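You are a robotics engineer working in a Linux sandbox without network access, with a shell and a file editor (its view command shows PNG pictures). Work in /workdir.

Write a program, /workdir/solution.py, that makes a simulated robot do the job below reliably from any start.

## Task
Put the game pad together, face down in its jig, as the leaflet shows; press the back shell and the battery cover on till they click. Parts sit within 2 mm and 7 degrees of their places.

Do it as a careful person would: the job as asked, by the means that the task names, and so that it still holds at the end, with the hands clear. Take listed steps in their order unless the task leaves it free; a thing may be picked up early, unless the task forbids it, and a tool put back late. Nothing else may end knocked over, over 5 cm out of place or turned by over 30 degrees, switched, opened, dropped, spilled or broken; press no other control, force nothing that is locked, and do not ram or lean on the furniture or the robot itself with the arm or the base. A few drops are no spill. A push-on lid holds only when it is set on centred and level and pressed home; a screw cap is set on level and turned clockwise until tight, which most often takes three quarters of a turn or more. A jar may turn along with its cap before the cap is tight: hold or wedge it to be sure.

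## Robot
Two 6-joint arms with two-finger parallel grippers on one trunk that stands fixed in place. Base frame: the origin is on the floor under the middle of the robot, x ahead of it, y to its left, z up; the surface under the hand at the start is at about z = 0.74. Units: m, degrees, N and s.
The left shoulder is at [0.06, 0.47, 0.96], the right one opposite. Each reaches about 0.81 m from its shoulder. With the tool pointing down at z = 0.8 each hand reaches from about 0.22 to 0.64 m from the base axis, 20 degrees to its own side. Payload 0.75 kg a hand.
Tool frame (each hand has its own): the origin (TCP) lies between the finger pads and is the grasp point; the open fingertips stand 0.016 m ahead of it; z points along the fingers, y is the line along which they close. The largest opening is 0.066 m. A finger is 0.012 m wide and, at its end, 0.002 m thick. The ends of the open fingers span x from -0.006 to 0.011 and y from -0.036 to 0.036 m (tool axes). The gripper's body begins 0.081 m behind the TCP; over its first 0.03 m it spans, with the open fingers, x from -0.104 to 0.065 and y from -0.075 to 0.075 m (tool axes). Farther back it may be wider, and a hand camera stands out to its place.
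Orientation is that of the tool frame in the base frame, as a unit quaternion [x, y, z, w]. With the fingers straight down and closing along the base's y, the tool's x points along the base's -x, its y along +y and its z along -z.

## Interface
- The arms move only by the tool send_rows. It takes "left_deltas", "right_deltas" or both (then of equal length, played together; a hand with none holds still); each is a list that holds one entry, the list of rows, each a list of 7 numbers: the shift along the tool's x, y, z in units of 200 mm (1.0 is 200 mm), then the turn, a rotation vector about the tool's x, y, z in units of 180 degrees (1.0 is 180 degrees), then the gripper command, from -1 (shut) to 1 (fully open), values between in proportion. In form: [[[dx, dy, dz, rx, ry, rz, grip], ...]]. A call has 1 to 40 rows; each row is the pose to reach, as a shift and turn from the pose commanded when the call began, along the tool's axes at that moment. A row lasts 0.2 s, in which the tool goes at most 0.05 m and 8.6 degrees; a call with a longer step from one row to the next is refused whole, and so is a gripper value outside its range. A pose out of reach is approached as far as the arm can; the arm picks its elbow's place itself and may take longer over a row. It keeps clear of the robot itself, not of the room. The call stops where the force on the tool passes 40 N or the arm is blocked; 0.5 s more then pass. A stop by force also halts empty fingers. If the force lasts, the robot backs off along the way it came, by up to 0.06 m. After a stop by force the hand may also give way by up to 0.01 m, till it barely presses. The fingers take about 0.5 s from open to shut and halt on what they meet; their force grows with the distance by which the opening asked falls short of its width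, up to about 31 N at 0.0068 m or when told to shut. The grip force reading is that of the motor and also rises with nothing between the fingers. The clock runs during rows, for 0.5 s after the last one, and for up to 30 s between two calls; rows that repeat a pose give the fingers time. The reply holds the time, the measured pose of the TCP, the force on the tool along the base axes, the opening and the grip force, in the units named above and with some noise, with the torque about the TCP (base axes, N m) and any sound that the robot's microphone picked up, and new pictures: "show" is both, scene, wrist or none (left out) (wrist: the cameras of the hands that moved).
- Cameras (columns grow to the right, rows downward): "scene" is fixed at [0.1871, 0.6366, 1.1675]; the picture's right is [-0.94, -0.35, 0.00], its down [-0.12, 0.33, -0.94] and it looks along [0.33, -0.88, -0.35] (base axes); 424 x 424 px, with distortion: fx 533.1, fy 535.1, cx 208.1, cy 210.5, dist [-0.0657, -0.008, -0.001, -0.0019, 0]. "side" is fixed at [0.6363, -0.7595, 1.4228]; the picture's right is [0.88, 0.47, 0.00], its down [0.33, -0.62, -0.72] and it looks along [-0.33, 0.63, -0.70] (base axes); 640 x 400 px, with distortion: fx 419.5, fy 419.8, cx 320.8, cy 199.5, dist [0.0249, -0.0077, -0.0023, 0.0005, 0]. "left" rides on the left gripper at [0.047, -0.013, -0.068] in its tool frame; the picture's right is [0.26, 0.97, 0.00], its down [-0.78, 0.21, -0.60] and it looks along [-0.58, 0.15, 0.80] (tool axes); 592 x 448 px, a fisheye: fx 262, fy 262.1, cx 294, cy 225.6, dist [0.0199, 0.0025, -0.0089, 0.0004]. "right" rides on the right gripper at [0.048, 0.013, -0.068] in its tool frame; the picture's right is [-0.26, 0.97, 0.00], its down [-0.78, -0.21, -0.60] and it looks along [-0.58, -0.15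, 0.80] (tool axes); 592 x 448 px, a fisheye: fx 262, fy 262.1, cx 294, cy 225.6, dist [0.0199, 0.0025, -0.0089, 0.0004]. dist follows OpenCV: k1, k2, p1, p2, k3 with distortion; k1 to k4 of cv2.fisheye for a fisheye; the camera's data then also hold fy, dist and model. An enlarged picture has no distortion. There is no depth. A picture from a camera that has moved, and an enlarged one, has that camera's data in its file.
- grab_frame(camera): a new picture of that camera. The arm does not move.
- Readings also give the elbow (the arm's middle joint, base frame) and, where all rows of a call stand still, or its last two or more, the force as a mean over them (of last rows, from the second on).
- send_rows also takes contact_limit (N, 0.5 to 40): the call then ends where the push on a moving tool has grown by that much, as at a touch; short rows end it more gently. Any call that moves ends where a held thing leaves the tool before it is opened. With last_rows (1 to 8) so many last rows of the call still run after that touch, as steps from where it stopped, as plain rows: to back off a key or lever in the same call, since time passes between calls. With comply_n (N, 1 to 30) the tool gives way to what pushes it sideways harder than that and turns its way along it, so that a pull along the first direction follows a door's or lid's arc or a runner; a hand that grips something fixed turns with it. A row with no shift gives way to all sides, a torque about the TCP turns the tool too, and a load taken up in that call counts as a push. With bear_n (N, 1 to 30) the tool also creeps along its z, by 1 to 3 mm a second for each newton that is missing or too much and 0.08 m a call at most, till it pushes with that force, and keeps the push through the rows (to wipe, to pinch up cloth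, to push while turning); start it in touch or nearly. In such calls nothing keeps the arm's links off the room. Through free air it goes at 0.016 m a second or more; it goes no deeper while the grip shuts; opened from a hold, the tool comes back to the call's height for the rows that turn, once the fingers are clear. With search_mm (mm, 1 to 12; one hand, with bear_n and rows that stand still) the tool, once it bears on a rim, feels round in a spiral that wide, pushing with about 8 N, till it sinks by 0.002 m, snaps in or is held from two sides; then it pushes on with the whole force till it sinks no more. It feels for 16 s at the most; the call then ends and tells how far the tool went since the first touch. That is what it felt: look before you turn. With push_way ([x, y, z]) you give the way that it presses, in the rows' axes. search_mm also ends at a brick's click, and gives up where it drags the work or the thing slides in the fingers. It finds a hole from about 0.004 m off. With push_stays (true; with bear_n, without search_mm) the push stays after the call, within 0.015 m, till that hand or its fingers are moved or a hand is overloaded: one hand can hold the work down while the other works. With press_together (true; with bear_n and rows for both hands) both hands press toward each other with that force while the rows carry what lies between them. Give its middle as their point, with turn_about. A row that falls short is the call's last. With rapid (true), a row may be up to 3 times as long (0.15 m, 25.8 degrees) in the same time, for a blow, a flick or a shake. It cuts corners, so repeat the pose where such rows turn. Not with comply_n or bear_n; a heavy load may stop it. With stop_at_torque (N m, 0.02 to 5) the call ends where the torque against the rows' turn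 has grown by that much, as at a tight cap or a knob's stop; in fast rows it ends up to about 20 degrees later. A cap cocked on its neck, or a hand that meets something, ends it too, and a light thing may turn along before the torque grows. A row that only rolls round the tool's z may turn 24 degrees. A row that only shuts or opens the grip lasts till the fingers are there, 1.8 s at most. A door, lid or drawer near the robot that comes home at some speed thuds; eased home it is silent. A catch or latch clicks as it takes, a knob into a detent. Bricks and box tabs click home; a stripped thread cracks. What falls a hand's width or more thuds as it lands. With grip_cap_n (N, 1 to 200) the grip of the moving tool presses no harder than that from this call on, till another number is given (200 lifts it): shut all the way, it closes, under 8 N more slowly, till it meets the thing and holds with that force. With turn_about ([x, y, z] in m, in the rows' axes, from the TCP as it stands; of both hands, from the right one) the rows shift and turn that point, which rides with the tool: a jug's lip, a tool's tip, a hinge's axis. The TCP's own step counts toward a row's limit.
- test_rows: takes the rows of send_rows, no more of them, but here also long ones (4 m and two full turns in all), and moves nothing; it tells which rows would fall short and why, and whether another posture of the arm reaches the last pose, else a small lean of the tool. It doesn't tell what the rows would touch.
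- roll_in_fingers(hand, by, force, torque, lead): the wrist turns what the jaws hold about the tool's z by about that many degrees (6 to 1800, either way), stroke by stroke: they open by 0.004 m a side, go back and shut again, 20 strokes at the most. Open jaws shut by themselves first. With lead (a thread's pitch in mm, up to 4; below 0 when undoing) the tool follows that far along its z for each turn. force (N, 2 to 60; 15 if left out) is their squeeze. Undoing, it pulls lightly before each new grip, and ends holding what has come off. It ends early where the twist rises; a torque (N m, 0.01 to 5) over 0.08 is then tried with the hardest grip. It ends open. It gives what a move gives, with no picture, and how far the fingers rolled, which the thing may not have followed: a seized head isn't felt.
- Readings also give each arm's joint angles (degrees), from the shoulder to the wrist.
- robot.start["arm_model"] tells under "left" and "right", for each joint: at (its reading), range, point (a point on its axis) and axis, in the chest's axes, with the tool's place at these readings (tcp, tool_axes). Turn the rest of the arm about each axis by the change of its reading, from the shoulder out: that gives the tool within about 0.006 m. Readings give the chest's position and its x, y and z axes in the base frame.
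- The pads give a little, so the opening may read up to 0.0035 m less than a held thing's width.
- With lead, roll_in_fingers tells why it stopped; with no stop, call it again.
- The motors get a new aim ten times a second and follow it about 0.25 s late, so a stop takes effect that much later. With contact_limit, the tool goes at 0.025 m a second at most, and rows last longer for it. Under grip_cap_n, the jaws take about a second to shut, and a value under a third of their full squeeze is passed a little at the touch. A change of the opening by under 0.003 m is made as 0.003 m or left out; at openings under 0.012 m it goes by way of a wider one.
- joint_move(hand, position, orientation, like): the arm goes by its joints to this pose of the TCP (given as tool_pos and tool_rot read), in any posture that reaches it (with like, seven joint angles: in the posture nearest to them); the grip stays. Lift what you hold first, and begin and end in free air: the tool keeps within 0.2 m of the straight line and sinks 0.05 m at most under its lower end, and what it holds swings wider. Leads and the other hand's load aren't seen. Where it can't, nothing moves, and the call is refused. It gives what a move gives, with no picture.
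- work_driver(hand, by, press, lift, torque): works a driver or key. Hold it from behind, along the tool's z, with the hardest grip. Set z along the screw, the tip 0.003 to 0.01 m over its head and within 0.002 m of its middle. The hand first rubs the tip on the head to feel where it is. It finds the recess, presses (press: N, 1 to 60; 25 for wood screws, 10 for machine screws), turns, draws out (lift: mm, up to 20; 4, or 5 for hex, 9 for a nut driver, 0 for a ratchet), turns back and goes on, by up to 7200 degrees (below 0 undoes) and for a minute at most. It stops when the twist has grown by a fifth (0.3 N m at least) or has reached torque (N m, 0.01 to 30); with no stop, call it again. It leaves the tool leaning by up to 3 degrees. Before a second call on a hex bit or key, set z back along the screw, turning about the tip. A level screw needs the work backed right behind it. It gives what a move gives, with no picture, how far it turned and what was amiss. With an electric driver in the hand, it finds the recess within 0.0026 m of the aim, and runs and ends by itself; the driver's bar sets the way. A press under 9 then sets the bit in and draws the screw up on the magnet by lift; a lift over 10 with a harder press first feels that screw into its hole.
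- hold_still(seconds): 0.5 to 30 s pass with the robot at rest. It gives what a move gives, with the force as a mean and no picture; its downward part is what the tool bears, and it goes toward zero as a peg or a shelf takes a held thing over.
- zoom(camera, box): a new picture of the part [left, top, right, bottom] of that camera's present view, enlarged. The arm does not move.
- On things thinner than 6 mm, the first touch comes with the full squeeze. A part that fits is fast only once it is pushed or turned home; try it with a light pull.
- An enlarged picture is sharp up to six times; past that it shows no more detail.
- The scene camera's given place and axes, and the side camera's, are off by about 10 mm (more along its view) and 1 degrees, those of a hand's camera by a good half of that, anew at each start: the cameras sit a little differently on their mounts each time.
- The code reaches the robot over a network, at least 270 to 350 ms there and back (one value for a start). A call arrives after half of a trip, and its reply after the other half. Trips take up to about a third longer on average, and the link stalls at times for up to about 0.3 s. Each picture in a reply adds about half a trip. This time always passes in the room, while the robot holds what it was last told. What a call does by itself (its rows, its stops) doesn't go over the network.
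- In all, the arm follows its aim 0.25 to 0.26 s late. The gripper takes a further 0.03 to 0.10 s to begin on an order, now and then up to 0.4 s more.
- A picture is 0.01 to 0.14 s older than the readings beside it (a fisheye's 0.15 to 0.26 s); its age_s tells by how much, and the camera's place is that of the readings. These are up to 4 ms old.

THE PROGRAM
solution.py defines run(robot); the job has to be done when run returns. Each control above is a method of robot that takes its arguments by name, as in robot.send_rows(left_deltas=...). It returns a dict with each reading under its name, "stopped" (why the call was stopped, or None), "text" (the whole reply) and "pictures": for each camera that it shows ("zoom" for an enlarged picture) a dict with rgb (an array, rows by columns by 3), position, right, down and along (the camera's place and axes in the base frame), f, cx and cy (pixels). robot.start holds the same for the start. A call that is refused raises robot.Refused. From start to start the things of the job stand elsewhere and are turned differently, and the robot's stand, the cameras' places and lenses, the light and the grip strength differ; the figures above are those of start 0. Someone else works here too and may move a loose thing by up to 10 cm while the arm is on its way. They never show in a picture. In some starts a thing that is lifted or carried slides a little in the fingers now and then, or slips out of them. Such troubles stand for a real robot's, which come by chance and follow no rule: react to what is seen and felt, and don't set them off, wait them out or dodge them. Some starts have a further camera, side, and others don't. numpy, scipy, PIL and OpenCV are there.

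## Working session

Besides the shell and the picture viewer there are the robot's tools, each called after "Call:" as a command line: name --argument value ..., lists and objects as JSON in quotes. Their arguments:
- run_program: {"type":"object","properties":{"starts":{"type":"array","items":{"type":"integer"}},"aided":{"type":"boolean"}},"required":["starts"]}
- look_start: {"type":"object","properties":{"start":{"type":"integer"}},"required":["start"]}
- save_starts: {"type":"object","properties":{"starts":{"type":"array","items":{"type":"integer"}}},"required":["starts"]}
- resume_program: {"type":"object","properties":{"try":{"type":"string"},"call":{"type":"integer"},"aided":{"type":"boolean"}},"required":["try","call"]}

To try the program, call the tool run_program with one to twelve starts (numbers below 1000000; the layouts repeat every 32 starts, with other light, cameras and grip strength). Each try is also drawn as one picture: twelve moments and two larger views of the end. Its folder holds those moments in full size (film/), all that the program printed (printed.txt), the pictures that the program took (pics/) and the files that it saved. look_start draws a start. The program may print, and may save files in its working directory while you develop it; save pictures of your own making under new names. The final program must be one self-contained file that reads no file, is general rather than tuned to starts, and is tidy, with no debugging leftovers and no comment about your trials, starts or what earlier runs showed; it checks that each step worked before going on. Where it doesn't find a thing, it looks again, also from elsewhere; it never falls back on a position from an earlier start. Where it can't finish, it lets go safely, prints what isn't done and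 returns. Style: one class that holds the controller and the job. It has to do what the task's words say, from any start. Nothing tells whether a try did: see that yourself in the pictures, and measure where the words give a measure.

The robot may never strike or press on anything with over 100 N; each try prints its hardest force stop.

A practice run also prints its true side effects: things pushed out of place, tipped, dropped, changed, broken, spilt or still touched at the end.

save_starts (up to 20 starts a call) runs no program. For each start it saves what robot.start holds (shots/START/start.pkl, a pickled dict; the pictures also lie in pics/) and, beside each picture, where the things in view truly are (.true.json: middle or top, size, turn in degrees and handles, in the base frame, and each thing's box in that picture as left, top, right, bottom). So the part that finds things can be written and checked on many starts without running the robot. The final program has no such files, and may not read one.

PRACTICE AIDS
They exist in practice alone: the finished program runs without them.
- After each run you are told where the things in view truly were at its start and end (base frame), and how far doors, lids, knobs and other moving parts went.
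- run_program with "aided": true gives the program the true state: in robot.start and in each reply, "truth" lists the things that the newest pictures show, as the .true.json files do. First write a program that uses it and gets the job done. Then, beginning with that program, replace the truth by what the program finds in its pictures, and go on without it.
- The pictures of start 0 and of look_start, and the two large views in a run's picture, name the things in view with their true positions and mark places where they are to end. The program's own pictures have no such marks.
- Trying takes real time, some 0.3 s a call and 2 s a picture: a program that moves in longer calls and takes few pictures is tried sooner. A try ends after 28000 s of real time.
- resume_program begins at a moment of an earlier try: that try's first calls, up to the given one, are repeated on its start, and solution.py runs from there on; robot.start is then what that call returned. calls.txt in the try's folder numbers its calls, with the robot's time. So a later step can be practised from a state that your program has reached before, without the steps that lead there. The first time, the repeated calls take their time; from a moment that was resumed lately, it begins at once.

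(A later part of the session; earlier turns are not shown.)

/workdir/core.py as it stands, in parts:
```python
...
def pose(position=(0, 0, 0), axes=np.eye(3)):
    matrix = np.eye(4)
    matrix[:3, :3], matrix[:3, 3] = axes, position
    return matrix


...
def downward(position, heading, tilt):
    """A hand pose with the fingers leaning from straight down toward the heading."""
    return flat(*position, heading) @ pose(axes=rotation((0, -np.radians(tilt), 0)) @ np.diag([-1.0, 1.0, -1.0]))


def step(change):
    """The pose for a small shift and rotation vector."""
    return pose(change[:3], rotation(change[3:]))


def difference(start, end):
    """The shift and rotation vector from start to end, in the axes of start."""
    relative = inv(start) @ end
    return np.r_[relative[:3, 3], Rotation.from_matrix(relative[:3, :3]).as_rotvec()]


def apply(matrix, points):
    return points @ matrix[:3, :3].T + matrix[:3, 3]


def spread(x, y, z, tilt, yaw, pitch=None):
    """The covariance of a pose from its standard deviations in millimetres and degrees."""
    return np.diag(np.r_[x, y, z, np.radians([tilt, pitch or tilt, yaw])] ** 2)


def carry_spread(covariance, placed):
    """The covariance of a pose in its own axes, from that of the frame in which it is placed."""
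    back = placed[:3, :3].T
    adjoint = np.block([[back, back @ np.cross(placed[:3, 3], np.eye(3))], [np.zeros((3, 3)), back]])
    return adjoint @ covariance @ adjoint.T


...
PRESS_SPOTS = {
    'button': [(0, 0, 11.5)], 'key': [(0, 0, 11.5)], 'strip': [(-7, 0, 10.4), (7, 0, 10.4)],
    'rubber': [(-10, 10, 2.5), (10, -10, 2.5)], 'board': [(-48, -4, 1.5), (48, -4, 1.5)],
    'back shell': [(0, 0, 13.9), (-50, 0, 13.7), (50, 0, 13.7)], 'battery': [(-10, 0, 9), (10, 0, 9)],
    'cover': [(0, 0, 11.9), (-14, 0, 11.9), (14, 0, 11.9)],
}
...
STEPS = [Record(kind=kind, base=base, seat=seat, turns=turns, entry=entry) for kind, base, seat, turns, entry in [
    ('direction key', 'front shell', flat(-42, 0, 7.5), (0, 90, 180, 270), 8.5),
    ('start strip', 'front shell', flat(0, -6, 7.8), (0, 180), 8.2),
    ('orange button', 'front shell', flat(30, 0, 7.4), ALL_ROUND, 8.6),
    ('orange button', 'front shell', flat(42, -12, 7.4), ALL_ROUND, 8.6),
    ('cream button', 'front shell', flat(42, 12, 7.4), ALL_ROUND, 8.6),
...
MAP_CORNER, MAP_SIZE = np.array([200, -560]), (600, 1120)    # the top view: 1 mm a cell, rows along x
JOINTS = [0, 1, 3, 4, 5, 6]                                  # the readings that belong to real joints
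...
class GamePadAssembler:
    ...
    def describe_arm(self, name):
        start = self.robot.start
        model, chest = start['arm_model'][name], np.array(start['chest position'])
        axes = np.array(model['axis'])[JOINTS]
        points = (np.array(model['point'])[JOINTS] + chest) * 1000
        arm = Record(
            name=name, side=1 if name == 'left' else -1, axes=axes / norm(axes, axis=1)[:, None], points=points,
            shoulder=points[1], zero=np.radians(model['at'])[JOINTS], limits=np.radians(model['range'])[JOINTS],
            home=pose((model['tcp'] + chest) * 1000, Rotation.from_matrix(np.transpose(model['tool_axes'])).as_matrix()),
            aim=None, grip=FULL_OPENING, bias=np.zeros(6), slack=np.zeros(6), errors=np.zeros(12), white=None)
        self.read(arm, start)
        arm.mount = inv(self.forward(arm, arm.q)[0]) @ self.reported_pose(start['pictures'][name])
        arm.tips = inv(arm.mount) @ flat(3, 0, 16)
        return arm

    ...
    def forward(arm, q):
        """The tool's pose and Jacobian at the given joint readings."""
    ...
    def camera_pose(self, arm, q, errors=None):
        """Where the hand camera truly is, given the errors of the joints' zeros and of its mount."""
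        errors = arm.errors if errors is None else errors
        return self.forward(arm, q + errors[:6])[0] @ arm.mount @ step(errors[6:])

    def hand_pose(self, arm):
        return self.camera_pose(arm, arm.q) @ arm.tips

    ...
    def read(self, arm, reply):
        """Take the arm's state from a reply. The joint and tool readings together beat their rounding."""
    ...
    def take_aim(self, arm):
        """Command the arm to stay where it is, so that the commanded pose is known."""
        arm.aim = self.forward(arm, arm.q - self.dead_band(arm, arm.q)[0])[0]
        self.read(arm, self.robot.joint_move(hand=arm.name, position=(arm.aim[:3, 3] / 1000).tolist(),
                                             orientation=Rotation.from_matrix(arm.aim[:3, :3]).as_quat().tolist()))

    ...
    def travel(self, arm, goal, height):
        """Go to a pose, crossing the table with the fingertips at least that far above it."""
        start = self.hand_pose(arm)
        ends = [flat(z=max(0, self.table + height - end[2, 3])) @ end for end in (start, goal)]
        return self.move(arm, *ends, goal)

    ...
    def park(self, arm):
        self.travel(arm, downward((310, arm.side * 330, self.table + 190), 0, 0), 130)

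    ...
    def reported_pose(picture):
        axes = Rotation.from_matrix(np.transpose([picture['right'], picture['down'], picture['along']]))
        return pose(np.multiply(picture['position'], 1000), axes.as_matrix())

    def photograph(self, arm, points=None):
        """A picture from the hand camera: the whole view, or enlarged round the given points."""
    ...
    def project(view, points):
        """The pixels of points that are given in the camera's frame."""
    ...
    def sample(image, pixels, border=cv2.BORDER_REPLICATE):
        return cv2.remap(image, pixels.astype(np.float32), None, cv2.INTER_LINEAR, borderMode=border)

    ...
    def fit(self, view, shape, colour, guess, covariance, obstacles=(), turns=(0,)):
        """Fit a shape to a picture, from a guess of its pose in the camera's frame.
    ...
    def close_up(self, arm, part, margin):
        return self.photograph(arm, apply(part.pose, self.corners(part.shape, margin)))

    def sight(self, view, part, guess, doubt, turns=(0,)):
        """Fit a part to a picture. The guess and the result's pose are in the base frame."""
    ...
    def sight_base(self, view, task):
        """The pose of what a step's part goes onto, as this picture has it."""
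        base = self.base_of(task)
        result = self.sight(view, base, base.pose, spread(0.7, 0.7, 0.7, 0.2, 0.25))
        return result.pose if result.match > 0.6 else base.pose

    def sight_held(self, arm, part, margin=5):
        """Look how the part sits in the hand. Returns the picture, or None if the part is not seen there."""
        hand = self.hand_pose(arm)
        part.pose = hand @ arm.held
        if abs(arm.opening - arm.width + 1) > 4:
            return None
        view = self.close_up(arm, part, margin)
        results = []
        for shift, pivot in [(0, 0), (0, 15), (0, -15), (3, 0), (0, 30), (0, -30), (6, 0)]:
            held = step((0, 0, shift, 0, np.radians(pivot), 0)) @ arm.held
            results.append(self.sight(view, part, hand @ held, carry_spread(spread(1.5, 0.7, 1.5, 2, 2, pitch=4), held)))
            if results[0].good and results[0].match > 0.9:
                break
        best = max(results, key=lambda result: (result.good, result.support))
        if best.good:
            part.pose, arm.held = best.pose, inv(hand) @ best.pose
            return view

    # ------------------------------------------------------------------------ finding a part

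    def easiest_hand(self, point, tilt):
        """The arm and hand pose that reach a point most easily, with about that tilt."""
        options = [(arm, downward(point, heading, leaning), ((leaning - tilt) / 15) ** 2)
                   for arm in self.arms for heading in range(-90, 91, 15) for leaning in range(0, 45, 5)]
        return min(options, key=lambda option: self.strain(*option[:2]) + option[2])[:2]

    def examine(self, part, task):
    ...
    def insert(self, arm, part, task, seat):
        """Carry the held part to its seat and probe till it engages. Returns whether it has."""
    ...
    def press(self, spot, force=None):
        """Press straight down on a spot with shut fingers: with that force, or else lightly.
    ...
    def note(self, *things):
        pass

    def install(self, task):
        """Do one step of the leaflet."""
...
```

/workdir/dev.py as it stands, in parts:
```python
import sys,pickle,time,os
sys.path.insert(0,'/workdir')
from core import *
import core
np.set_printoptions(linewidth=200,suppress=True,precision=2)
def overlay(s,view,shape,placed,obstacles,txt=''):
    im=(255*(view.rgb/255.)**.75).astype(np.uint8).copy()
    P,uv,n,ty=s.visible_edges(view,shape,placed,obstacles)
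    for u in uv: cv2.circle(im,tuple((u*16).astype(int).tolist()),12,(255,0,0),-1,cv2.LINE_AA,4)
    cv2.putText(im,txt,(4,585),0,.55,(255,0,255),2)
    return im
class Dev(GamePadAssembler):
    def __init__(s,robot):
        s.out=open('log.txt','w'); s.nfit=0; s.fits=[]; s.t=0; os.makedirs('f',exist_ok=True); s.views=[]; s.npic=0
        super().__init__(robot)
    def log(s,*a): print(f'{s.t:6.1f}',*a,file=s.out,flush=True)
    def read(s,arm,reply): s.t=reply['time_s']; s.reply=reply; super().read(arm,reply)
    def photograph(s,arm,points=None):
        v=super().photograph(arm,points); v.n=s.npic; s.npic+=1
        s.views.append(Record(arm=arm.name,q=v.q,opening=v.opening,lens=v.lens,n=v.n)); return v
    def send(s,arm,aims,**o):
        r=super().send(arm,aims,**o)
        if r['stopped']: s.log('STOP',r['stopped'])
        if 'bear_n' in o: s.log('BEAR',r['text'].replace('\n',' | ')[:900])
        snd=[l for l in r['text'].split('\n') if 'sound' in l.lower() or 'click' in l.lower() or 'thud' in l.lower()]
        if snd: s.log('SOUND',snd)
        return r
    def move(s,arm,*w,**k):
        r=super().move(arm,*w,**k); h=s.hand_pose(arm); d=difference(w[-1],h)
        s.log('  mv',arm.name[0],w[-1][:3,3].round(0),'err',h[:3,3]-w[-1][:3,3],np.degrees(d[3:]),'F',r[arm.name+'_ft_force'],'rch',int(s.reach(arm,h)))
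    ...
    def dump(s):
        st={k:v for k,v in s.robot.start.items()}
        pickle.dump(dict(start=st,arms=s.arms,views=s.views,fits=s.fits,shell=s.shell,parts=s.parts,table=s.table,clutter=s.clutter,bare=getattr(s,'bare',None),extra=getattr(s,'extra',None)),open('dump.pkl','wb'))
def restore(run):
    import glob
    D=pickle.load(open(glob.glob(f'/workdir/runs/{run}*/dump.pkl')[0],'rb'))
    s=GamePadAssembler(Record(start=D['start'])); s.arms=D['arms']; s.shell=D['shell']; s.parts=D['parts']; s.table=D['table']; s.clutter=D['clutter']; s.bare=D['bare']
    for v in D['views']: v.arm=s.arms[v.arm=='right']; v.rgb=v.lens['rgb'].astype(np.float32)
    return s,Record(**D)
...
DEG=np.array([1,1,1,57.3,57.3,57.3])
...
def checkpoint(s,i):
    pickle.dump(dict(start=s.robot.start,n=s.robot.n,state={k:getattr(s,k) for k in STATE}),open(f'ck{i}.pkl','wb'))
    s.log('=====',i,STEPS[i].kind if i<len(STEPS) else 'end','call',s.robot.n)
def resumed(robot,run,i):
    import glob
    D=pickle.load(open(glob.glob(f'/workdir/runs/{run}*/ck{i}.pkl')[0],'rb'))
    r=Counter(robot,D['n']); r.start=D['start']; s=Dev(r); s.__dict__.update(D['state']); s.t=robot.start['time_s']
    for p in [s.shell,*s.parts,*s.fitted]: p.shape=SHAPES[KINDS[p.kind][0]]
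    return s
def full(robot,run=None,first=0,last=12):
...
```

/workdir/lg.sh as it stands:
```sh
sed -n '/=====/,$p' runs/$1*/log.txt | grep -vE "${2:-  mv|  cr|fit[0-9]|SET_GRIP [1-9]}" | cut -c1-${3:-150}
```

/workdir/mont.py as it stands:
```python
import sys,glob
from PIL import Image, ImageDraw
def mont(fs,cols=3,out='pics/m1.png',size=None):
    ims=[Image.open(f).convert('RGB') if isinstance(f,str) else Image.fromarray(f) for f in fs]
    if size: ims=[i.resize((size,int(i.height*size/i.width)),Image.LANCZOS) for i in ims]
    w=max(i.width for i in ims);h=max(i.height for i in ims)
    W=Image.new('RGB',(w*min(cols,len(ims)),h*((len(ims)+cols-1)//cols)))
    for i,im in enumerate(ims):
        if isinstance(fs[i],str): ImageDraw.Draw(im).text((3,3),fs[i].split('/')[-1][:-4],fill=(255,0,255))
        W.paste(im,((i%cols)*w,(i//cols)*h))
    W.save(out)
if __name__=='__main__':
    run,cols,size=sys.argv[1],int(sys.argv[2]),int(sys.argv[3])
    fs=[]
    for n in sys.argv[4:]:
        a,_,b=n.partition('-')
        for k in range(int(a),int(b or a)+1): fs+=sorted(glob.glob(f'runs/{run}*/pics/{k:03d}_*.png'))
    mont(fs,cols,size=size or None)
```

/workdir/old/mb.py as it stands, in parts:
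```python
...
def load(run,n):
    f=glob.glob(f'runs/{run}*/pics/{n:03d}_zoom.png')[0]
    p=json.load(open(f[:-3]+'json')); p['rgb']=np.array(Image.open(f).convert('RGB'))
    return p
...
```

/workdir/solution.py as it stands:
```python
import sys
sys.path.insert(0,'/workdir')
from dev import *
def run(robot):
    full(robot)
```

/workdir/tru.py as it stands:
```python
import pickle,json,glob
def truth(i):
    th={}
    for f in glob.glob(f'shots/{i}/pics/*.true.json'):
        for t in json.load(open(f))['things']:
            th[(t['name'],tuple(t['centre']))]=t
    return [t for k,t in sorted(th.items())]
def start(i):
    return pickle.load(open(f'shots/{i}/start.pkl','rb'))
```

View /workdir/pics/m1.png

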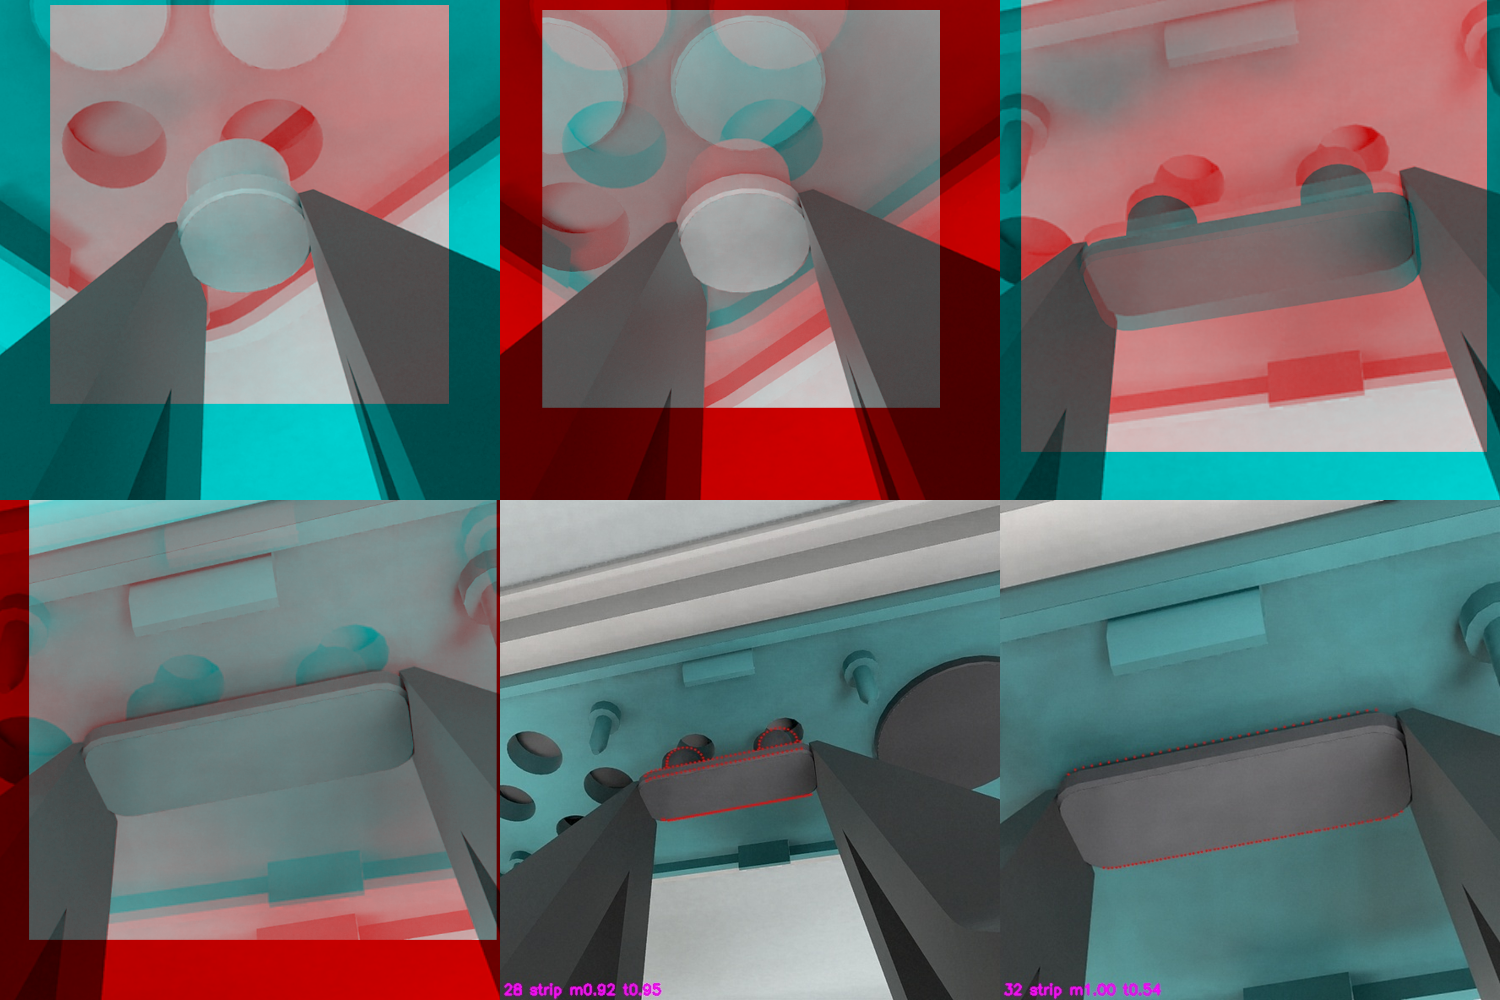

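```bash
cd /workdir && python - <<'EOF'
s=open('core.py').read()
a=s.index("    def sight_held("); b=s.index("    # ------------------------------------------------------------------------ finding a part")
s=s[:a]+'''    def sight_held(self, arm, part, margin=5):
        """Look how the part sits in the hand. Returns the picture, or None if the part is not seen there."""
        part.pose = self.hand_pose(arm) @ arm.held
        if abs(arm.opening - arm.width + 1) > 4:
            return None
        view = self.close_up(arm, part, margin)
        hand, best = self.hand_pose(arm), None
        for shift, pivot in [(0, 0), (0, 15), (0, -15), (3, 0), (0, 30), (0, -30), (6, 0)]:
            held = step((0, 0, shift, 0, np.radians(pivot), 0)) @ arm.held
            result = self.sight(view, part, hand @ held, carry_spread(spread(1.5, 0.5, 1.5, 2, 2, pitch=4), held))
            if best is None or result.match > best.match + 0.08:
                best = result
            if best.match > 0.88:
                break
        if best.match > 0.7:
            part.pose, arm.held = best.pose, inv(hand) @ best.pose
            return view

'''+s[b:]
open('core.py','w').write(s)
d=open('dev.py').read()
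d=d.replace("""        v=super().photograph(arm,points); v.n=s.npic; s.npic+=1
""","""        h=s.hand_pose(arm); v=super().photograph(arm,points); v.n=s.npic; s.npic+=1; s.log('  drift',s.hand_pose(arm)[:3,3]-h[:3,3])
""")
d=d.replace("""        if 'bear_n' in o: s.log('BEAR',r['text'].replace('\\n',' | ')[:900])
        snd=[l for l in r['text'].split('\\n') if 'sound' in l.lower() or 'click' in l.lower() or 'thud' in l.lower()]
        if snd: s.log('SOUND',snd)
""","""        if 'bear_n' in o: s.log('BEAR',o['bear_n'],r[arm.name+'_ft_force'],r.get(arm.name+'_mean force'),s.hand_pose(arm)[:3,3],'aim',arm.aim[:3,3]-s.forward(arm,arm.q)[0][:3,3])
        snd=[l for l in r['text'].split('\\n') if not l.startswith(('left','right','chest','time_s')) and l.strip()]
        if snd: s.log('TEXT',snd)
""")
open('dev.py','w').write(d)
open('lg.sh','w').write('''sed -n '/=====/,$p' runs/$1*/log.txt | grep -vE "${2:-  mv|  cr|  drift|fit[0-9]|SET_GRIP [1-9]}" | cut -c1-${3:-150}\n''')
open('solution.py','w').write('''import sys
sys.path.insert(0,'/workdir')
from dev import *
def run(robot):
    s=resumed(robot,'022_start0',0); s.log('=====')
    def settle(arm,part,task,seat):
        def look(arm):
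            view = s.close_up(arm, part, 20); target = s.sight_base(view, task) @ seat
            r=s.sight(view,part,target,spread(1,1,1.5,3,1.5)); s.note(part.kind,r,inv(target)@r.pose); return target
        target=look(arm)
        if part.kind=='battery': return True
        for F in (8,14,20,26,30):
            arm,c=s.press(apply(target,np.array(PRESS_SPOTS[part.kind][0],float)),F); look(arm)
            if c: break
        return True
    s.settle=settle
    try:
        for i in (9,10,11):
            checkpoint(s,i); s.install(STEPS[i])
    finally: s.dump()
''')
EOF
sed -n 55,57p runs/022_start0/calls.txt
```

```text
55 121.7 s zoom
56 126.5 s send_rows
57 134.3 s send_rows
```

Call:
resume_program --try "022_start0" --call 56

```text
start 0: the program crashed; ended at 250 s after 59 calls; force stops 0; side effects: none; picture: runs/023_start0/film.png
truly, at the start (base frame, m): orange pad button middle [0.443, -0.268, 0.746], turned 130.0 degrees; cream pad button middle [0.396, -0.19, 0.746], turned 77.0 degrees; cream pad button middle [0.342, -0.079, 0.746], turned -178.0 degrees; orange pad button middle [0.392, -0.101, 0.746], turned 5.0 degrees; direction key middle [0.445, -0.337, 0.746], turned -120.0 degrees; start key strip middle [0.298, 0.009, 0.745], turned 23.0 degrees; contact rubber middle [0.492, 0.122, 0.756], turned -117.0 degrees; contact rubber middle [0.457, 0.054, 0.756], turned -117.0 degrees; pad circuit board middle [0.529, 0.06, 0.758], turned -117.0 degrees; battery pack middle [0.362, -0.416, 0.744], turned 24.0 degrees; back shell middle [0.558, -0.349, 0.749], turned 78.0 degrees; battery cover middle [0.345, -0.277, 0.746], turned -60.0 degrees; front shell middle [0.475, -0.15, 0.759], turned -90.0 degrees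; ribbed rest middle [0.502, 0.074, 0.747], turned -117.0 degrees; alcohol bottle middle [0.375, -0.532, 0.783], turned -80.0 degrees; polish bottle middle [0.3, -0.532, 0.776], turned -95.0 degrees
truly, at the end (base frame, m): orange pad button middle [0.443, -0.268, 0.746], turned 130.0 degrees; cream pad button middle [0.396, -0.19, 0.746], turned 77.0 degrees; cream pad button middle [0.342, -0.079, 0.746], turned -178.0 degrees; orange pad button middle [0.392, -0.101, 0.746], turned 5.0 degrees; direction key middle [0.445, -0.337, 0.746], turned -120.0 degrees; start key strip middle [0.298, 0.009, 0.745], turned 23.0 degrees; contact rubber middle [0.492, 0.122, 0.756], turned -117.0 degrees; contact rubber middle [0.457, 0.054, 0.756], turned -117.0 degrees; pad circuit board middle [0.529, 0.06, 0.758], turned -117.0 degrees; battery pack middle [0.362, -0.416, 0.744], turned 24.0 degrees; back shell middle [0.475, -0.15, 0.768], turned 90.0 degrees; battery cover middle [0.345, -0.277, 0.746], turned -60.0 degrees; alcohol bottle middle [0.375, -0.532, 0.783], turned -80.0 degrees; polish bottle middle [0.3, -0.532, 0.776], turned -95.0 degrees; swab tube middle [0.455, -0.531, 0.783], turned -85.0 degrees; contact spray can middle [0.535, -0.53, 0.792], turned -105.0 degrees
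Traceback (most recent call last):
  File "solution.py", line 19, in run
    checkpoint(s,i); s.install(STEPS[i])
                     ~~~~~~~~~^^^^^^^^^^
  File "/workdir/core.py", line 1157, in install
    raise RuntimeError(f'the {task.kind} lies where it cannot be gripped')
RuntimeError: the battery lies where it cannot be gripped
```

```bash
cd /workdir && sh lg.sh 023 'fit[0-9]' 220
```

```text
 126.5 =====
 126.5 ===== 9 back shell call 56
 126.5 PLAN back shell [555.9 -348.5 741.1 y77.7 t0.0] right c1.1 w58 l6 tilt10 off [1. 0.] seat [0.0 0.0 19.0 y180.0 t0.0]
 131.8   mv r [ 556. -347.  819.] err [-0.47 -0.71 -1.91] [-0.13  0.18 -0.14] F [-2.9, -0.2, -1.6] rch 500
 131.8   drift [-1.11  0.65  0.52]
 131.8 EXAMINE True [558.0 -348.2 741.8 y78.0 t0.1]
 131.8 PLAN back shell [558.0 -348.2 741.8 y78.0 t0.1] right c1.1 w58 l6 tilt10 off [1. 0.] seat [0.0 0.0 19.0 y180.0 t0.0]
 135.0   mv r [ 558. -347.  765.] err [-1.06  0.04 -0.01] [-0.05 -0.01  0.31] F [-0.4, 0.0, 0.0] rch 497
 135.0   drift [-0.69  0.74  0.22]
 138.6   mv r [ 559. -347.  749.] err [ 1.12 -0.62 -0.05] [ 0.17 -0.11  0.24] F [3.4, 1.1, -1.0] rch 498
 140.2   cr 3 [-0.73 -0.22 -0.06] [-0.35 -0.05 -0.15]
 141.9 SET_GRIP 0 -> 57.6 15.4
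 144.2   mv r [ 559. -347.  764.] err [ 0.61  0.09 -1.35] [ 0.01 -0.02 -0.17] F [7.2, 1.8, -1.0] rch 499
 144.2   drift [-0.78  0.63  0.21]
 144.2 HELD True 57.6 chg [ 1.2  -0.17  0.19  0.19  0.35  0.27] [198.3 83.9 14.3 y168.0 t0.2]
 144.2 PICK_UP True
 148.8   mv r [ 475. -148.  779.] err [-1.35 -0.84  1.11] [-0.08  0.26 -0.18] F [-8.4, -5.6, -1.9] rch 504
 148.8   drift [-1.05  0.36  0.45]
 148.8 HELD True 57.6 chg [ 0.04 -0.08  0.13  0.16  0.04  0.06] [0.5 -2.3 31.9 y-179.9 t0.1]
 152.1   cr 4 [-1.31 -0.85 -2.71] [ 0.01  0.21 -0.13]
 154.1   cr 4 [ 0.47  0.66 -1.54] [ 0.48 -0.18 -0.05]
 155.9   cr 4 [ 0.32  1.08 -0.38] [ 0.35 -0.22 -0.16]
 157.6   cr 3 [ 0.36 -0.22 -0.39] [ 0.38  0.21 -0.17]
 159.8 PROBE 4 [ 1.14 -0.63 -0.12] [ 0.14  0.14 -0.1 ]
 161.6   mv r [ 474. -148.  768.] err [ 1.21 -0.53  0.67] [ 0.24  0.1  -0.17] F [-2.9, -2.8, -1.1] rch 504
 161.6   drift [-1.16  0.47  0.23]
 161.6 HELD True 57.6 chg [-0.03  0.04 -0.07 -0.03  0.09 -0.05] [0.0 0.0 20.3 y-179.9 t0.1]
 161.6 INSERT True
 166.3   mv r [ 476. -148.  791.] err [ 0.84  0.04 -0.34] [0.1  0.08 0.16] F [5.1, 2.5, -1.9] rch 506
 166.3   drift [-1.56  0.69  0.3 ]
 166.3 SEAT back shell True [ 0.19  0.39  1.24 -0.    0.04  0.12]
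 171.0   mv r [ 475. -150.  782.] err [-0.42  0.76  0.47] [-0.15  0.03  0.02] F [5.8, 3.9, -1.0] rch 525
 173.5   cr 4 [-1.17 -0.32 -0.53] [-0.02  0.36 -0.08]
 178.3 BEAR 8 [0.3, -0.1, 13.3] [0.19, -0.41, 10.44] [ 478.68 -146.76  775.1 ] aim [ 1.2   1.26 16.81]
 181.2   mv r [ 475. -150.  782.] err [ 1.38  0.29 -0.88] [-0.01 -0.23 -0.22] F [8.6, 6.4, -0.4] rch 525
 182.9   mv r [ 475. -150.  799.] err [ 0.02 -0.17 -0.83] [-0.09  0.08 -0.06] F [-7.3, -6.5, -2.5] rch 527
 182.9 PRESS right False
 182.9   drift [-0.67  0.32  0.23]
 182.9 SEAT back shell True [ 0.13 -0.8   1.06 -0.13  0.15 -0.28]
 185.8   mv r [ 475. -150.  782.] err [ 0.67 -0.2   2.18] [ 0.05 -0.04 -0.02] F [-9.1, -7.2, -0.5] rch 525
 188.4   cr 4 [ 0.01 -0.18  1.13] [-0.32  0.09 -0.05]
 193.2 BEAR 14 [-1.6, -0.8, 18.1] [-2.06, -2.16, 15.44] [ 478.52 -147.4   774.1 ] aim [ 1.34  2.02 17.71]
 193.2 TEXT ['heard: snap']
 196.1   mv r [ 475. -150.  782.] err [0.91 0.67 0.18] [-0.02 -0.34 -0.08] F [8.3, 6.9, -0.9] rch 525
 197.8   mv r [ 475. -150.  799.] err [ 0.64  0.34 -1.32] [ 0.02 -0.15 -0.11] F [2.9, 1.2, -1.2] rch 526
 197.8 PRESS right False
 197.8   drift [-0.68  0.28  0.1 ]
 197.8 SEAT back shell True [ 0.1   0.    0.09  0.85 -0.11 -0.03]
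 200.6   mv r [ 475. -150.  782.] err [0.98 0.65 0.41] [ 0.01 -0.08  0.3 ] F [-7.3, -5.9, -0.8] rch 526
 203.0   cr 4 [-0.22  0.42 -1.36] [-0.2   0.26 -0.04]
 207.8 BEAR 20 [-6.3, -4.2, 22.5] [-4.11, -2.68, 19.98] [ 477.95 -146.92  773.69] aim [ 1.67  1.43 18.1 ]
 210.8   mv r [ 475. -150.  782.] err [ 1.19  0.29 -0.65] [ 0.11 -0.09 -0.06] F [7.8, 6.4, -0.6] rch 526
 212.4   mv r [ 475. -150.  799.] err [-0.52  0.11 -2.81] [ 0.06 -0.02 -0.16] F [8.6, 6.5, -2.0] rch 526
 212.4 PRESS right False
 212.4   drift [-0.16  0.33  0.02]
 212.4 SEAT back shell True [ 0.19 -0.01  0.13  0.83 -0.1  -0.05]
 215.3   mv r [ 475. -150.  782.] err [-0.1  -0.87  1.06] [0.02 0.01 0.09] F [7.5, 5.0, 0.5] rch 524
 217.7   cr 4 [-0.57 -0.89 -1.55] [-0.1   0.29  0.17]
 219.5   cr 4 [-0.16 -0.62 -0.72] [-0.16  0.17  0.11]
 224.4 BEAR 26 [-9.2, -6.6, 28.2] [-6.91, -5.5, 23.94] [ 479.23 -146.94  773.65] aim [ 0.71  1.63 18.83]
 227.3   mv r [ 475. -150.  782.] err [-0.28  2.16  0.4 ] [-0.22 -0.09 -0.04] F [8.1, 6.5, -0.5] rch 526
 228.9   mv r [ 475. -150.  799.] err [0.2  1.87 1.72] [-0.12 -0.23 -0.06] F [9.1, 6.4, -0.7] rch 527
 228.9 PRESS right False
 228.9   drift [-0.51  0.53 -0.06]
 228.9 SEAT back shell True [ 0.26 -0.    0.24  0.83 -0.13 -0.06]
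 232.0   mv r [ 475. -150.  782.] err [0.05 0.24 1.4 ] [-0.04 -0.11 -0.02] F [-3.2, -2.2, -1.3] rch 525
 234.4   cr 4 [-0.67 -0.69  0.53] [-0.    0.14 -0.05]
 239.2 BEAR 30 [-10.4, -7.6, 33.2] [-6.01, -4.9, 27.31] [ 479.15 -146.78  773.7 ] aim [ 0.87  1.31 18.38]
 242.1   mv r [ 475. -150.  782.] err [ 0.15  0.83 -0.41] [-0.13 -0.22  0.15] F [0.2, 0.0, -1.2] rch 525
 243.8   mv r [ 475. -150.  799.] err [-0.97  0.02 -2.27] [0.07 0.   0.04] F [8.4, 6.2, -0.6] rch 525
 243.8 PRESS right False
 243.8   drift [-0.49  0.67  0.16]
 243.8 SEAT back shell True [ 0.17 -0.01  0.31  0.78 -0.02 -0.02]
 243.8 ===== 10 battery call 113
 243.8 PLAN battery [360.6 -415.3 741.1 y24.0 t0.0] right c8.4 w41 l4.5 tilt0 off [0. 0.] seat [0.0 0.0 13.9 y180.0 t0.0]
 249.7   mv r [ 361. -415.  791.] err [1.5  0.07 0.52] [ 0.41 -0.11  0.27] F [-5.4, -0.5, -1.4] rch 309
 249.7   drift [-1.38  0.54  0.16]
 249.7 EXAMINE True [361.8 -416.1 741.2 y23.6 t0.0]
 249.7 PLAN none battery [361.8 -416.1 741.2 y23.6 t0.0]
```

```bash
cd /workdir && cp solution.py old/exp_press.py && cat > solution.py <<'EOF'
import sys
sys.path.insert(0,'/workdir')
from dev import *
def run(robot):
    s=Dev(robot); L=[]
    strip=lambda r:{k:({c:{a:b for a,b in p.items() if a!='rgb'} for c,p in v.items()} if k=='pictures' else v) for k,v in r.items()}
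    for a in s.arms: s.take_aim(a); s.park(a)
    arm=s.arms[1]
    for x,y,h,t in [(470,-120,40,15),(470,-120,-40,15),(360,-300,80,0),(560,-300,0,20),(400,-100,10,20),(560,-100,30,35)]:
        r=s.travel(arm,downward((x,y,860),h,t),100)
        L.append([strip(q) for q in (r,robot.zoom(camera='right',box=[200,200,400,400]),robot.grab_frame(camera='right'),robot.hold_still(seconds=1.0),robot.zoom(camera='right',box=[200,200,400,400]))])
    pickle.dump((strip(robot.start),L,s.arms),open('L.pkl','wb'))
EOF
```

```text
(no output)
```

Call:
run_program --starts '[0]'

```text
start 0: the program ran to its end; ended at 59 s after 34 calls; force stops 0; side effects: none; picture: runs/024_start0/film.png
truly, at the start (base frame, m): orange pad button middle [0.443, -0.268, 0.746], turned 130.0 degrees; cream pad button middle [0.396, -0.19, 0.746], turned 77.0 degrees; cream pad button middle [0.342, -0.079, 0.746], turned -178.0 degrees; orange pad button middle [0.392, -0.101, 0.746], turned 5.0 degrees; direction key middle [0.445, -0.337, 0.746], turned -120.0 degrees; start key strip middle [0.298, 0.009, 0.745], turned 23.0 degrees; contact rubber middle [0.492, 0.122, 0.756], turned -117.0 degrees; contact rubber middle [0.457, 0.054, 0.756], turned -117.0 degrees; pad circuit board middle [0.529, 0.06, 0.758], turned -117.0 degrees; battery pack middle [0.362, -0.416, 0.744], turned 24.0 degrees; back shell middle [0.558, -0.349, 0.749], turned 78.0 degrees; battery cover middle [0.345, -0.277, 0.746], turned -60.0 degrees; front shell middle [0.475, -0.15, 0.759], turned -90.0 degrees; ribbed rest middle [0.502, 0.074, 0.747], turned -117.0 degrees; alcohol bottle middle [0.375, -0.532, 0.783], turned -80.0 degrees; polish bottle middle [0.3, -0.532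, 0.776], turned -95.0 degrees
truly, at the end (base frame, m): orange pad button middle [0.443, -0.268, 0.746], turned 130.0 degrees; cream pad button middle [0.396, -0.19, 0.746], turned 77.0 degrees; cream pad button middle [0.342, -0.079, 0.746], turned -178.0 degrees; orange pad button middle [0.392, -0.101, 0.746], turned 5.0 degrees; direction key middle [0.445, -0.337, 0.746], turned -120.0 degrees; start key strip middle [0.298, 0.009, 0.745], turned 23.0 degrees; contact rubber middle [0.492, 0.122, 0.756], turned -117.0 degrees; contact rubber middle [0.457, 0.054, 0.756], turned -117.0 degrees; pad circuit board middle [0.529, 0.06, 0.758], turned -117.0 degrees; battery pack middle [0.362, -0.416, 0.744], turned 24.0 degrees; back shell middle [0.558, -0.349, 0.749], turned 78.0 degrees; battery cover middle [0.345, -0.277, 0.746], turned -60.0 degrees; front shell middle [0.475, -0.15, 0.759], turned -90.0 degrees; leaflet middle [0.727, -0.169, 0.873], turned -92.0 degrees; yellow lead middle [0.372, 0.331, 0.743]; ribbed rest middle [0.502, 0.074, 0.747], turned -117.0 degrees
```

```bash
cd /workdir && cat > t9.py <<'EOF'
from dev import *
st,L,arms=pickle.load(open('runs/024_start0/L.pkl','rb')); arm=arms[1]; G=GamePadAssembler
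print(L[0][1].keys()); print(L[0][1]['pictures'], L[0][1]['text'][:600])
tool=lambda r:pose(np.multiply(r['right_tool_pos'],1000),Rotation.from_quat(r['right_tool_rot']).as_matrix())
def show(r,cam):
    T=tool(r); q=np.radians(r['right_joint angles'])[JOINTS]; F=G.forward(arm,q)[0]; M=inv(T)@G.reported_pose(cam)
    print('tool-FK',T[:3,3]-F[:3,3],np.degrees(difference(F,T)[3:]),' mount',M[:3,3],difference(arm.mount,M)*DEG,r.get('chest position'))
show(st,st['pictures']['right'])
for mv,z,g,h,z2 in L:
    print('move->hold',tool(h)[:3,3]-tool(mv)[:3,3],'zoom->zoom',difference(G.reported_pose(z['pictures']['zoom']),G.reported_pose(z2['pictures']['zoom']))*DEG,'zoom->wide',difference(G.reported_pose(z['pictures']['zoom']),G.reported_pose(g['pictures']['right']))*DEG)
    show(h,z2['pictures']['zoom'])
EOF
python t9.py
```

```text
dict_keys(['stopped', 'text', '2.39 times; it has an f, cx and cy of its own', 'pictures'])
{'zoom': {'position': array([ 0.41, -0.15,  0.93]), 'right': array([-0.43,  0.9 ,  0.07]), 'down': array([0.59, 0.22, 0.78]), 'along': array([ 0.69,  0.38, -0.62]), 'f': 626.6, 'cx': 275.9, 'cy': 68.4, 'age_s': 0.169}} 2.39 times; it has an f, cx and cy of its own
tool-FK [ 0.56 -0.3  -0.15] [ 0.07 -0.08 -0.05]  mount [ 48.28  12.32 -67.96] [ 0.05 -0.03 -0.16  0.03 -0.02  0.04] [-0.0001, 0.0, 0.9601]
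move->hold [-0.2 -0.1  0. ] zoom->zoom [-0.04 -0.   -0.17  0.03 -0.01 -0.01] zoom->wide [-0.09 -0.02 -0.04  0.01  0.   -0.  ]
tool-FK [ 0.31 -0.2   0.17] [-0.07 -0.02 -0.  ]  mount [ 48.1   13.04 -67.88] [ 0.79 -0.09 -0.1  -0.04 -0.    0.1 ] [-0.0001, 0.0, 0.9601]
move->hold [ 0.  -0.1  0. ] zoom->zoom [ 0.01  0.08 -0.06 -0.01  0.   -0.01] zoom->wide [ 0.  0.  0. -0.  0. -0.]
tool-FK [-0.2   0.46  0.08] [-0.15  0.01 -0.12]  mount [ 47.65  12.12 -67.94] [ 0.02  0.49  0.26 -0.09 -0.17 -0.09] [-0.0001, 0.0, 0.9601]
move->hold [0.4 0.3 0.4] zoom->zoom [-0.14  0.5  -0.01 -0.08 -0.04 -0.03] zoom->wide [-0.05  0.17 -0.   -0.01 -0.01 -0.  ]
tool-FK [0.11 0.01 0.33] [-0.08 -0.01 -0.06]  mount [ 47.85  13.5  -67.75] [ 1.31 -0.06  0.08 -0.14  0.08  0.09] [-0.0001, 0.0, 0.9601]
move->hold [ 0.2 -0.1  0.2] zoom->zoom [-0.06  0.24 -0.02 -0.04  0.01  0.04] zoom->wide [ 0.01  0.08 -0.06 -0.01  0.    0.01]
tool-FK [-0.1   0.44 -0.31] [ 0.03  0.01 -0.  ]  mount [ 48.27  11.9  -68.09] [-0.35  0.14 -0.19  0.04 -0.    0.05] [-0.0001, 0.0, 0.9601]
move->hold [-0.2 -0.1  0. ] zoom->zoom [-0.21 -0.03 -0.08  0.01  0.    0.  ] zoom->wide [-0.11 -0.04 -0.08  0.    0.   -0.  ]
tool-FK [-0.2   0.19 -0.31] [-0.03  0.11  0.05]  mount [ 48.12  12.34 -68.39] [ 0.11  0.35 -0.41 -0.09  0.05 -0.04] [-0.0001, 0.0, 0.9601]
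move->hold [0.  0.1 0.2] zoom->zoom [ 0.06  0.15 -0.15 -0.02  0.01  0.01] zoom->wide [ 0. -0.  0. -0. -0.  0.]
tool-FK [-0.46  0.15 -0.62] [-0.06  0.03 -0.02]  mount [ 48.03  12.51 -68.53] [ 0.3   0.46 -0.5   0.01 -0.04  0.04] [-0.0001, 0.0, 0.9601]
```

```bash
cd /workdir && grep " cal " runs/022_start*/log.txt | awk 'NR%6==0' | cut -c1-140; cat > t10.py <<'EOF'
from dev import *
from mont import mont
ims=[]
for run in sys.argv[1:]:
    s,D=restore(run); 
    import glob
    C=pickle.load(open(glob.glob(f'runs/{run}*/ck0.pkl')[0],'rb'))['state']
    cells = np.moveaxis(np.indices(MAP_SIZE), 0, 2) + MAP_CORNER; acc=np.zeros(MAP_SIZE+(3,)); W=np.zeros(MAP_SIZE)
    for v in D.views[:8]:
        cam=s.camera_pose(v.arm,v.q); P=apply(inv(cam),np.dstack([cells,np.full(MAP_SIZE,s.table)]))
        im=s.sample(v.rgb,s.project(v,P),cv2.BORDER_CONSTANT); w=(im.mean(2)>60)/norm(P,axis=2)**8+1e-30; acc+=im*w[...,None]; W+=w
    im=(acc/W[...,None]).astype(np.uint8)
    for lv,c in ((1,(0,255,0)),(100,(255,0,0))):
        cv2.drawContours(im,cv2.findContours((C['clutter']>lv).astype(np.uint8),cv2.RETR_LIST,cv2.CHAIN_APPROX_NONE)[0],-1,c,1)
    for p in C['parts']: cv2.putText(im,p.kind[:5],tuple(int(x) for x in (p.pose[:2,3]-MAP_CORNER)[::-1]),0,.45,(255,0,255),1)
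    ims.append(im)
mont(ims,1)
EOF
python t10.py 022_start0 022_start1
```

```text
runs/022_start0/log.txt:  75.9 cal [ 476.05 -149.05  740.33] rms [0.16 0.09 0.18 0.04 0.08 0.03]
runs/022_start0/log.txt: 121.4 cal [ 474.67 -149.64  741.13] rms [0.13 0.11 0.15 0.05 0.06 0.02]
runs/022_start1/log.txt:  73.3 cal [ 568.56 -103.86  740.09] rms [0.12 0.11 0.08 0.04 0.01 0.03]
runs/022_start1/log.txt: 118.3 cal [ 570.1  -101.84  739.39] rms [0.16 0.22 0.13 0.05 0.06 0.03]
```

View /workdir/pics/m1.png

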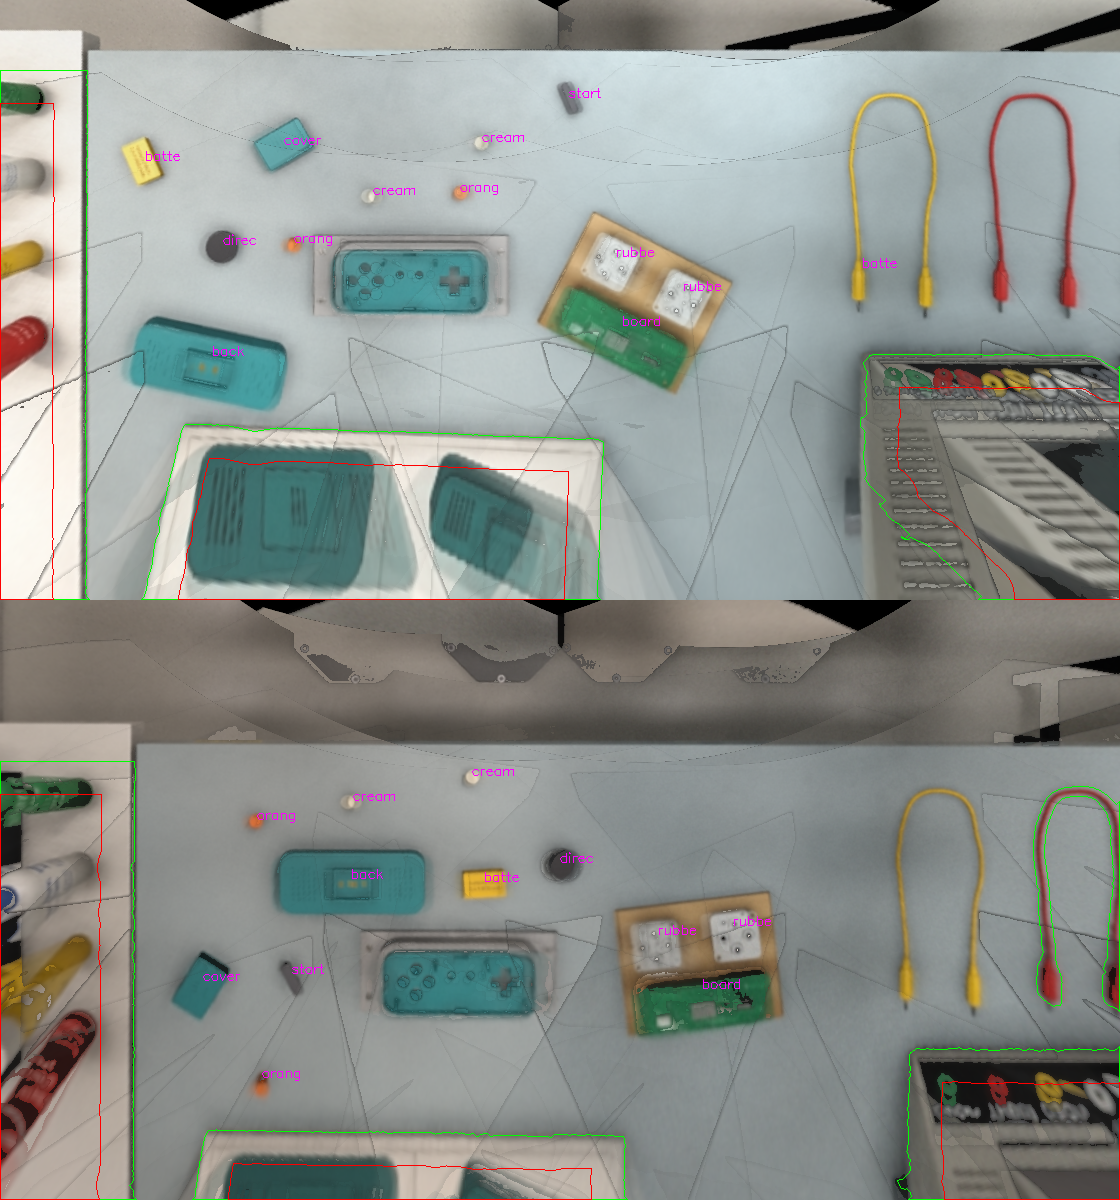

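```bash
cd /workdir && python - <<'EOF'
from tru import *
for i in range(16):
    T=truth(i); d={t['name']:t['centre'] for t in T}
    print(i,{k[:6]:[round(x*1000) for x in d[k][:2]] for k in ('front shell','alcohol bottle','ribbed rest','leaflet') if k in d})
EOF
cat t5.py | head -40
```

```text
0 {'front ': [475, -150], 'alcoho': [375, -532], 'ribbed': [502, 74]}
1 {'alcoho': [475, -482], 'ribbed': [567, 141]}
2 {'front ': [475, -50], 'alcoho': [375, -432], 'ribbed': [503, 180]}
3 {'front ': [525, -100], 'alcoho': [425, -482]}
4 {'front ': [475, -50], 'alcoho': [375, -432], 'ribbed': [495, 175]}
5 {'front ': [475, -100], 'ribbed': [539, 133]}
6 {'front ': [475, 0], 'alcoho': [375, -382]}
7 {'front ': [475, -50], 'alcoho': [375, -432], 'ribbed': [400, 153]}
8 {'front ': [525, 0], 'ribbed': [581, 214]}
9 {'front ': [475, -50], 'ribbed': [535, 134]}
10 {'front ': [475, -100], 'alcoho': [375, -482], 'ribbed': [546, 125]}
11 {'front ': [475, 0], 'ribbed': [545, 207]}
12 {'front ': [475, -100], 'ribbed': [400, 138]}
13 {'alcoho': [425, -382]}
14 {'front ': [475, 50], 'ribbed': [520, 258]}
15 {'front ': [475, -150], 'ribbed': [528, 79]}
from dev import *
for run in ('014_start0','014_start2'):
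    s,D=restore(run); s.fitted=[]; s.log=lambda *a:print(*a)
    for p in s.parts: p.shape=SHAPES[KINDS[p.kind][0]]
    for task in STEPS:
        c=[p for p in s.parts if p.kind==task.kind]
        if not c: print('none',task.kind); continue
        p=c[0]; pl=Dev.plan(s,p,task)
        if pl.spare is not None: p.pose=pl.spare; pl=Dev.plan(s,p,task)
        p.pose=s.base_of(task).pose@task.seat; s.parts=[q for q in s.parts if q is not p]; s.fitted.append(p)
```

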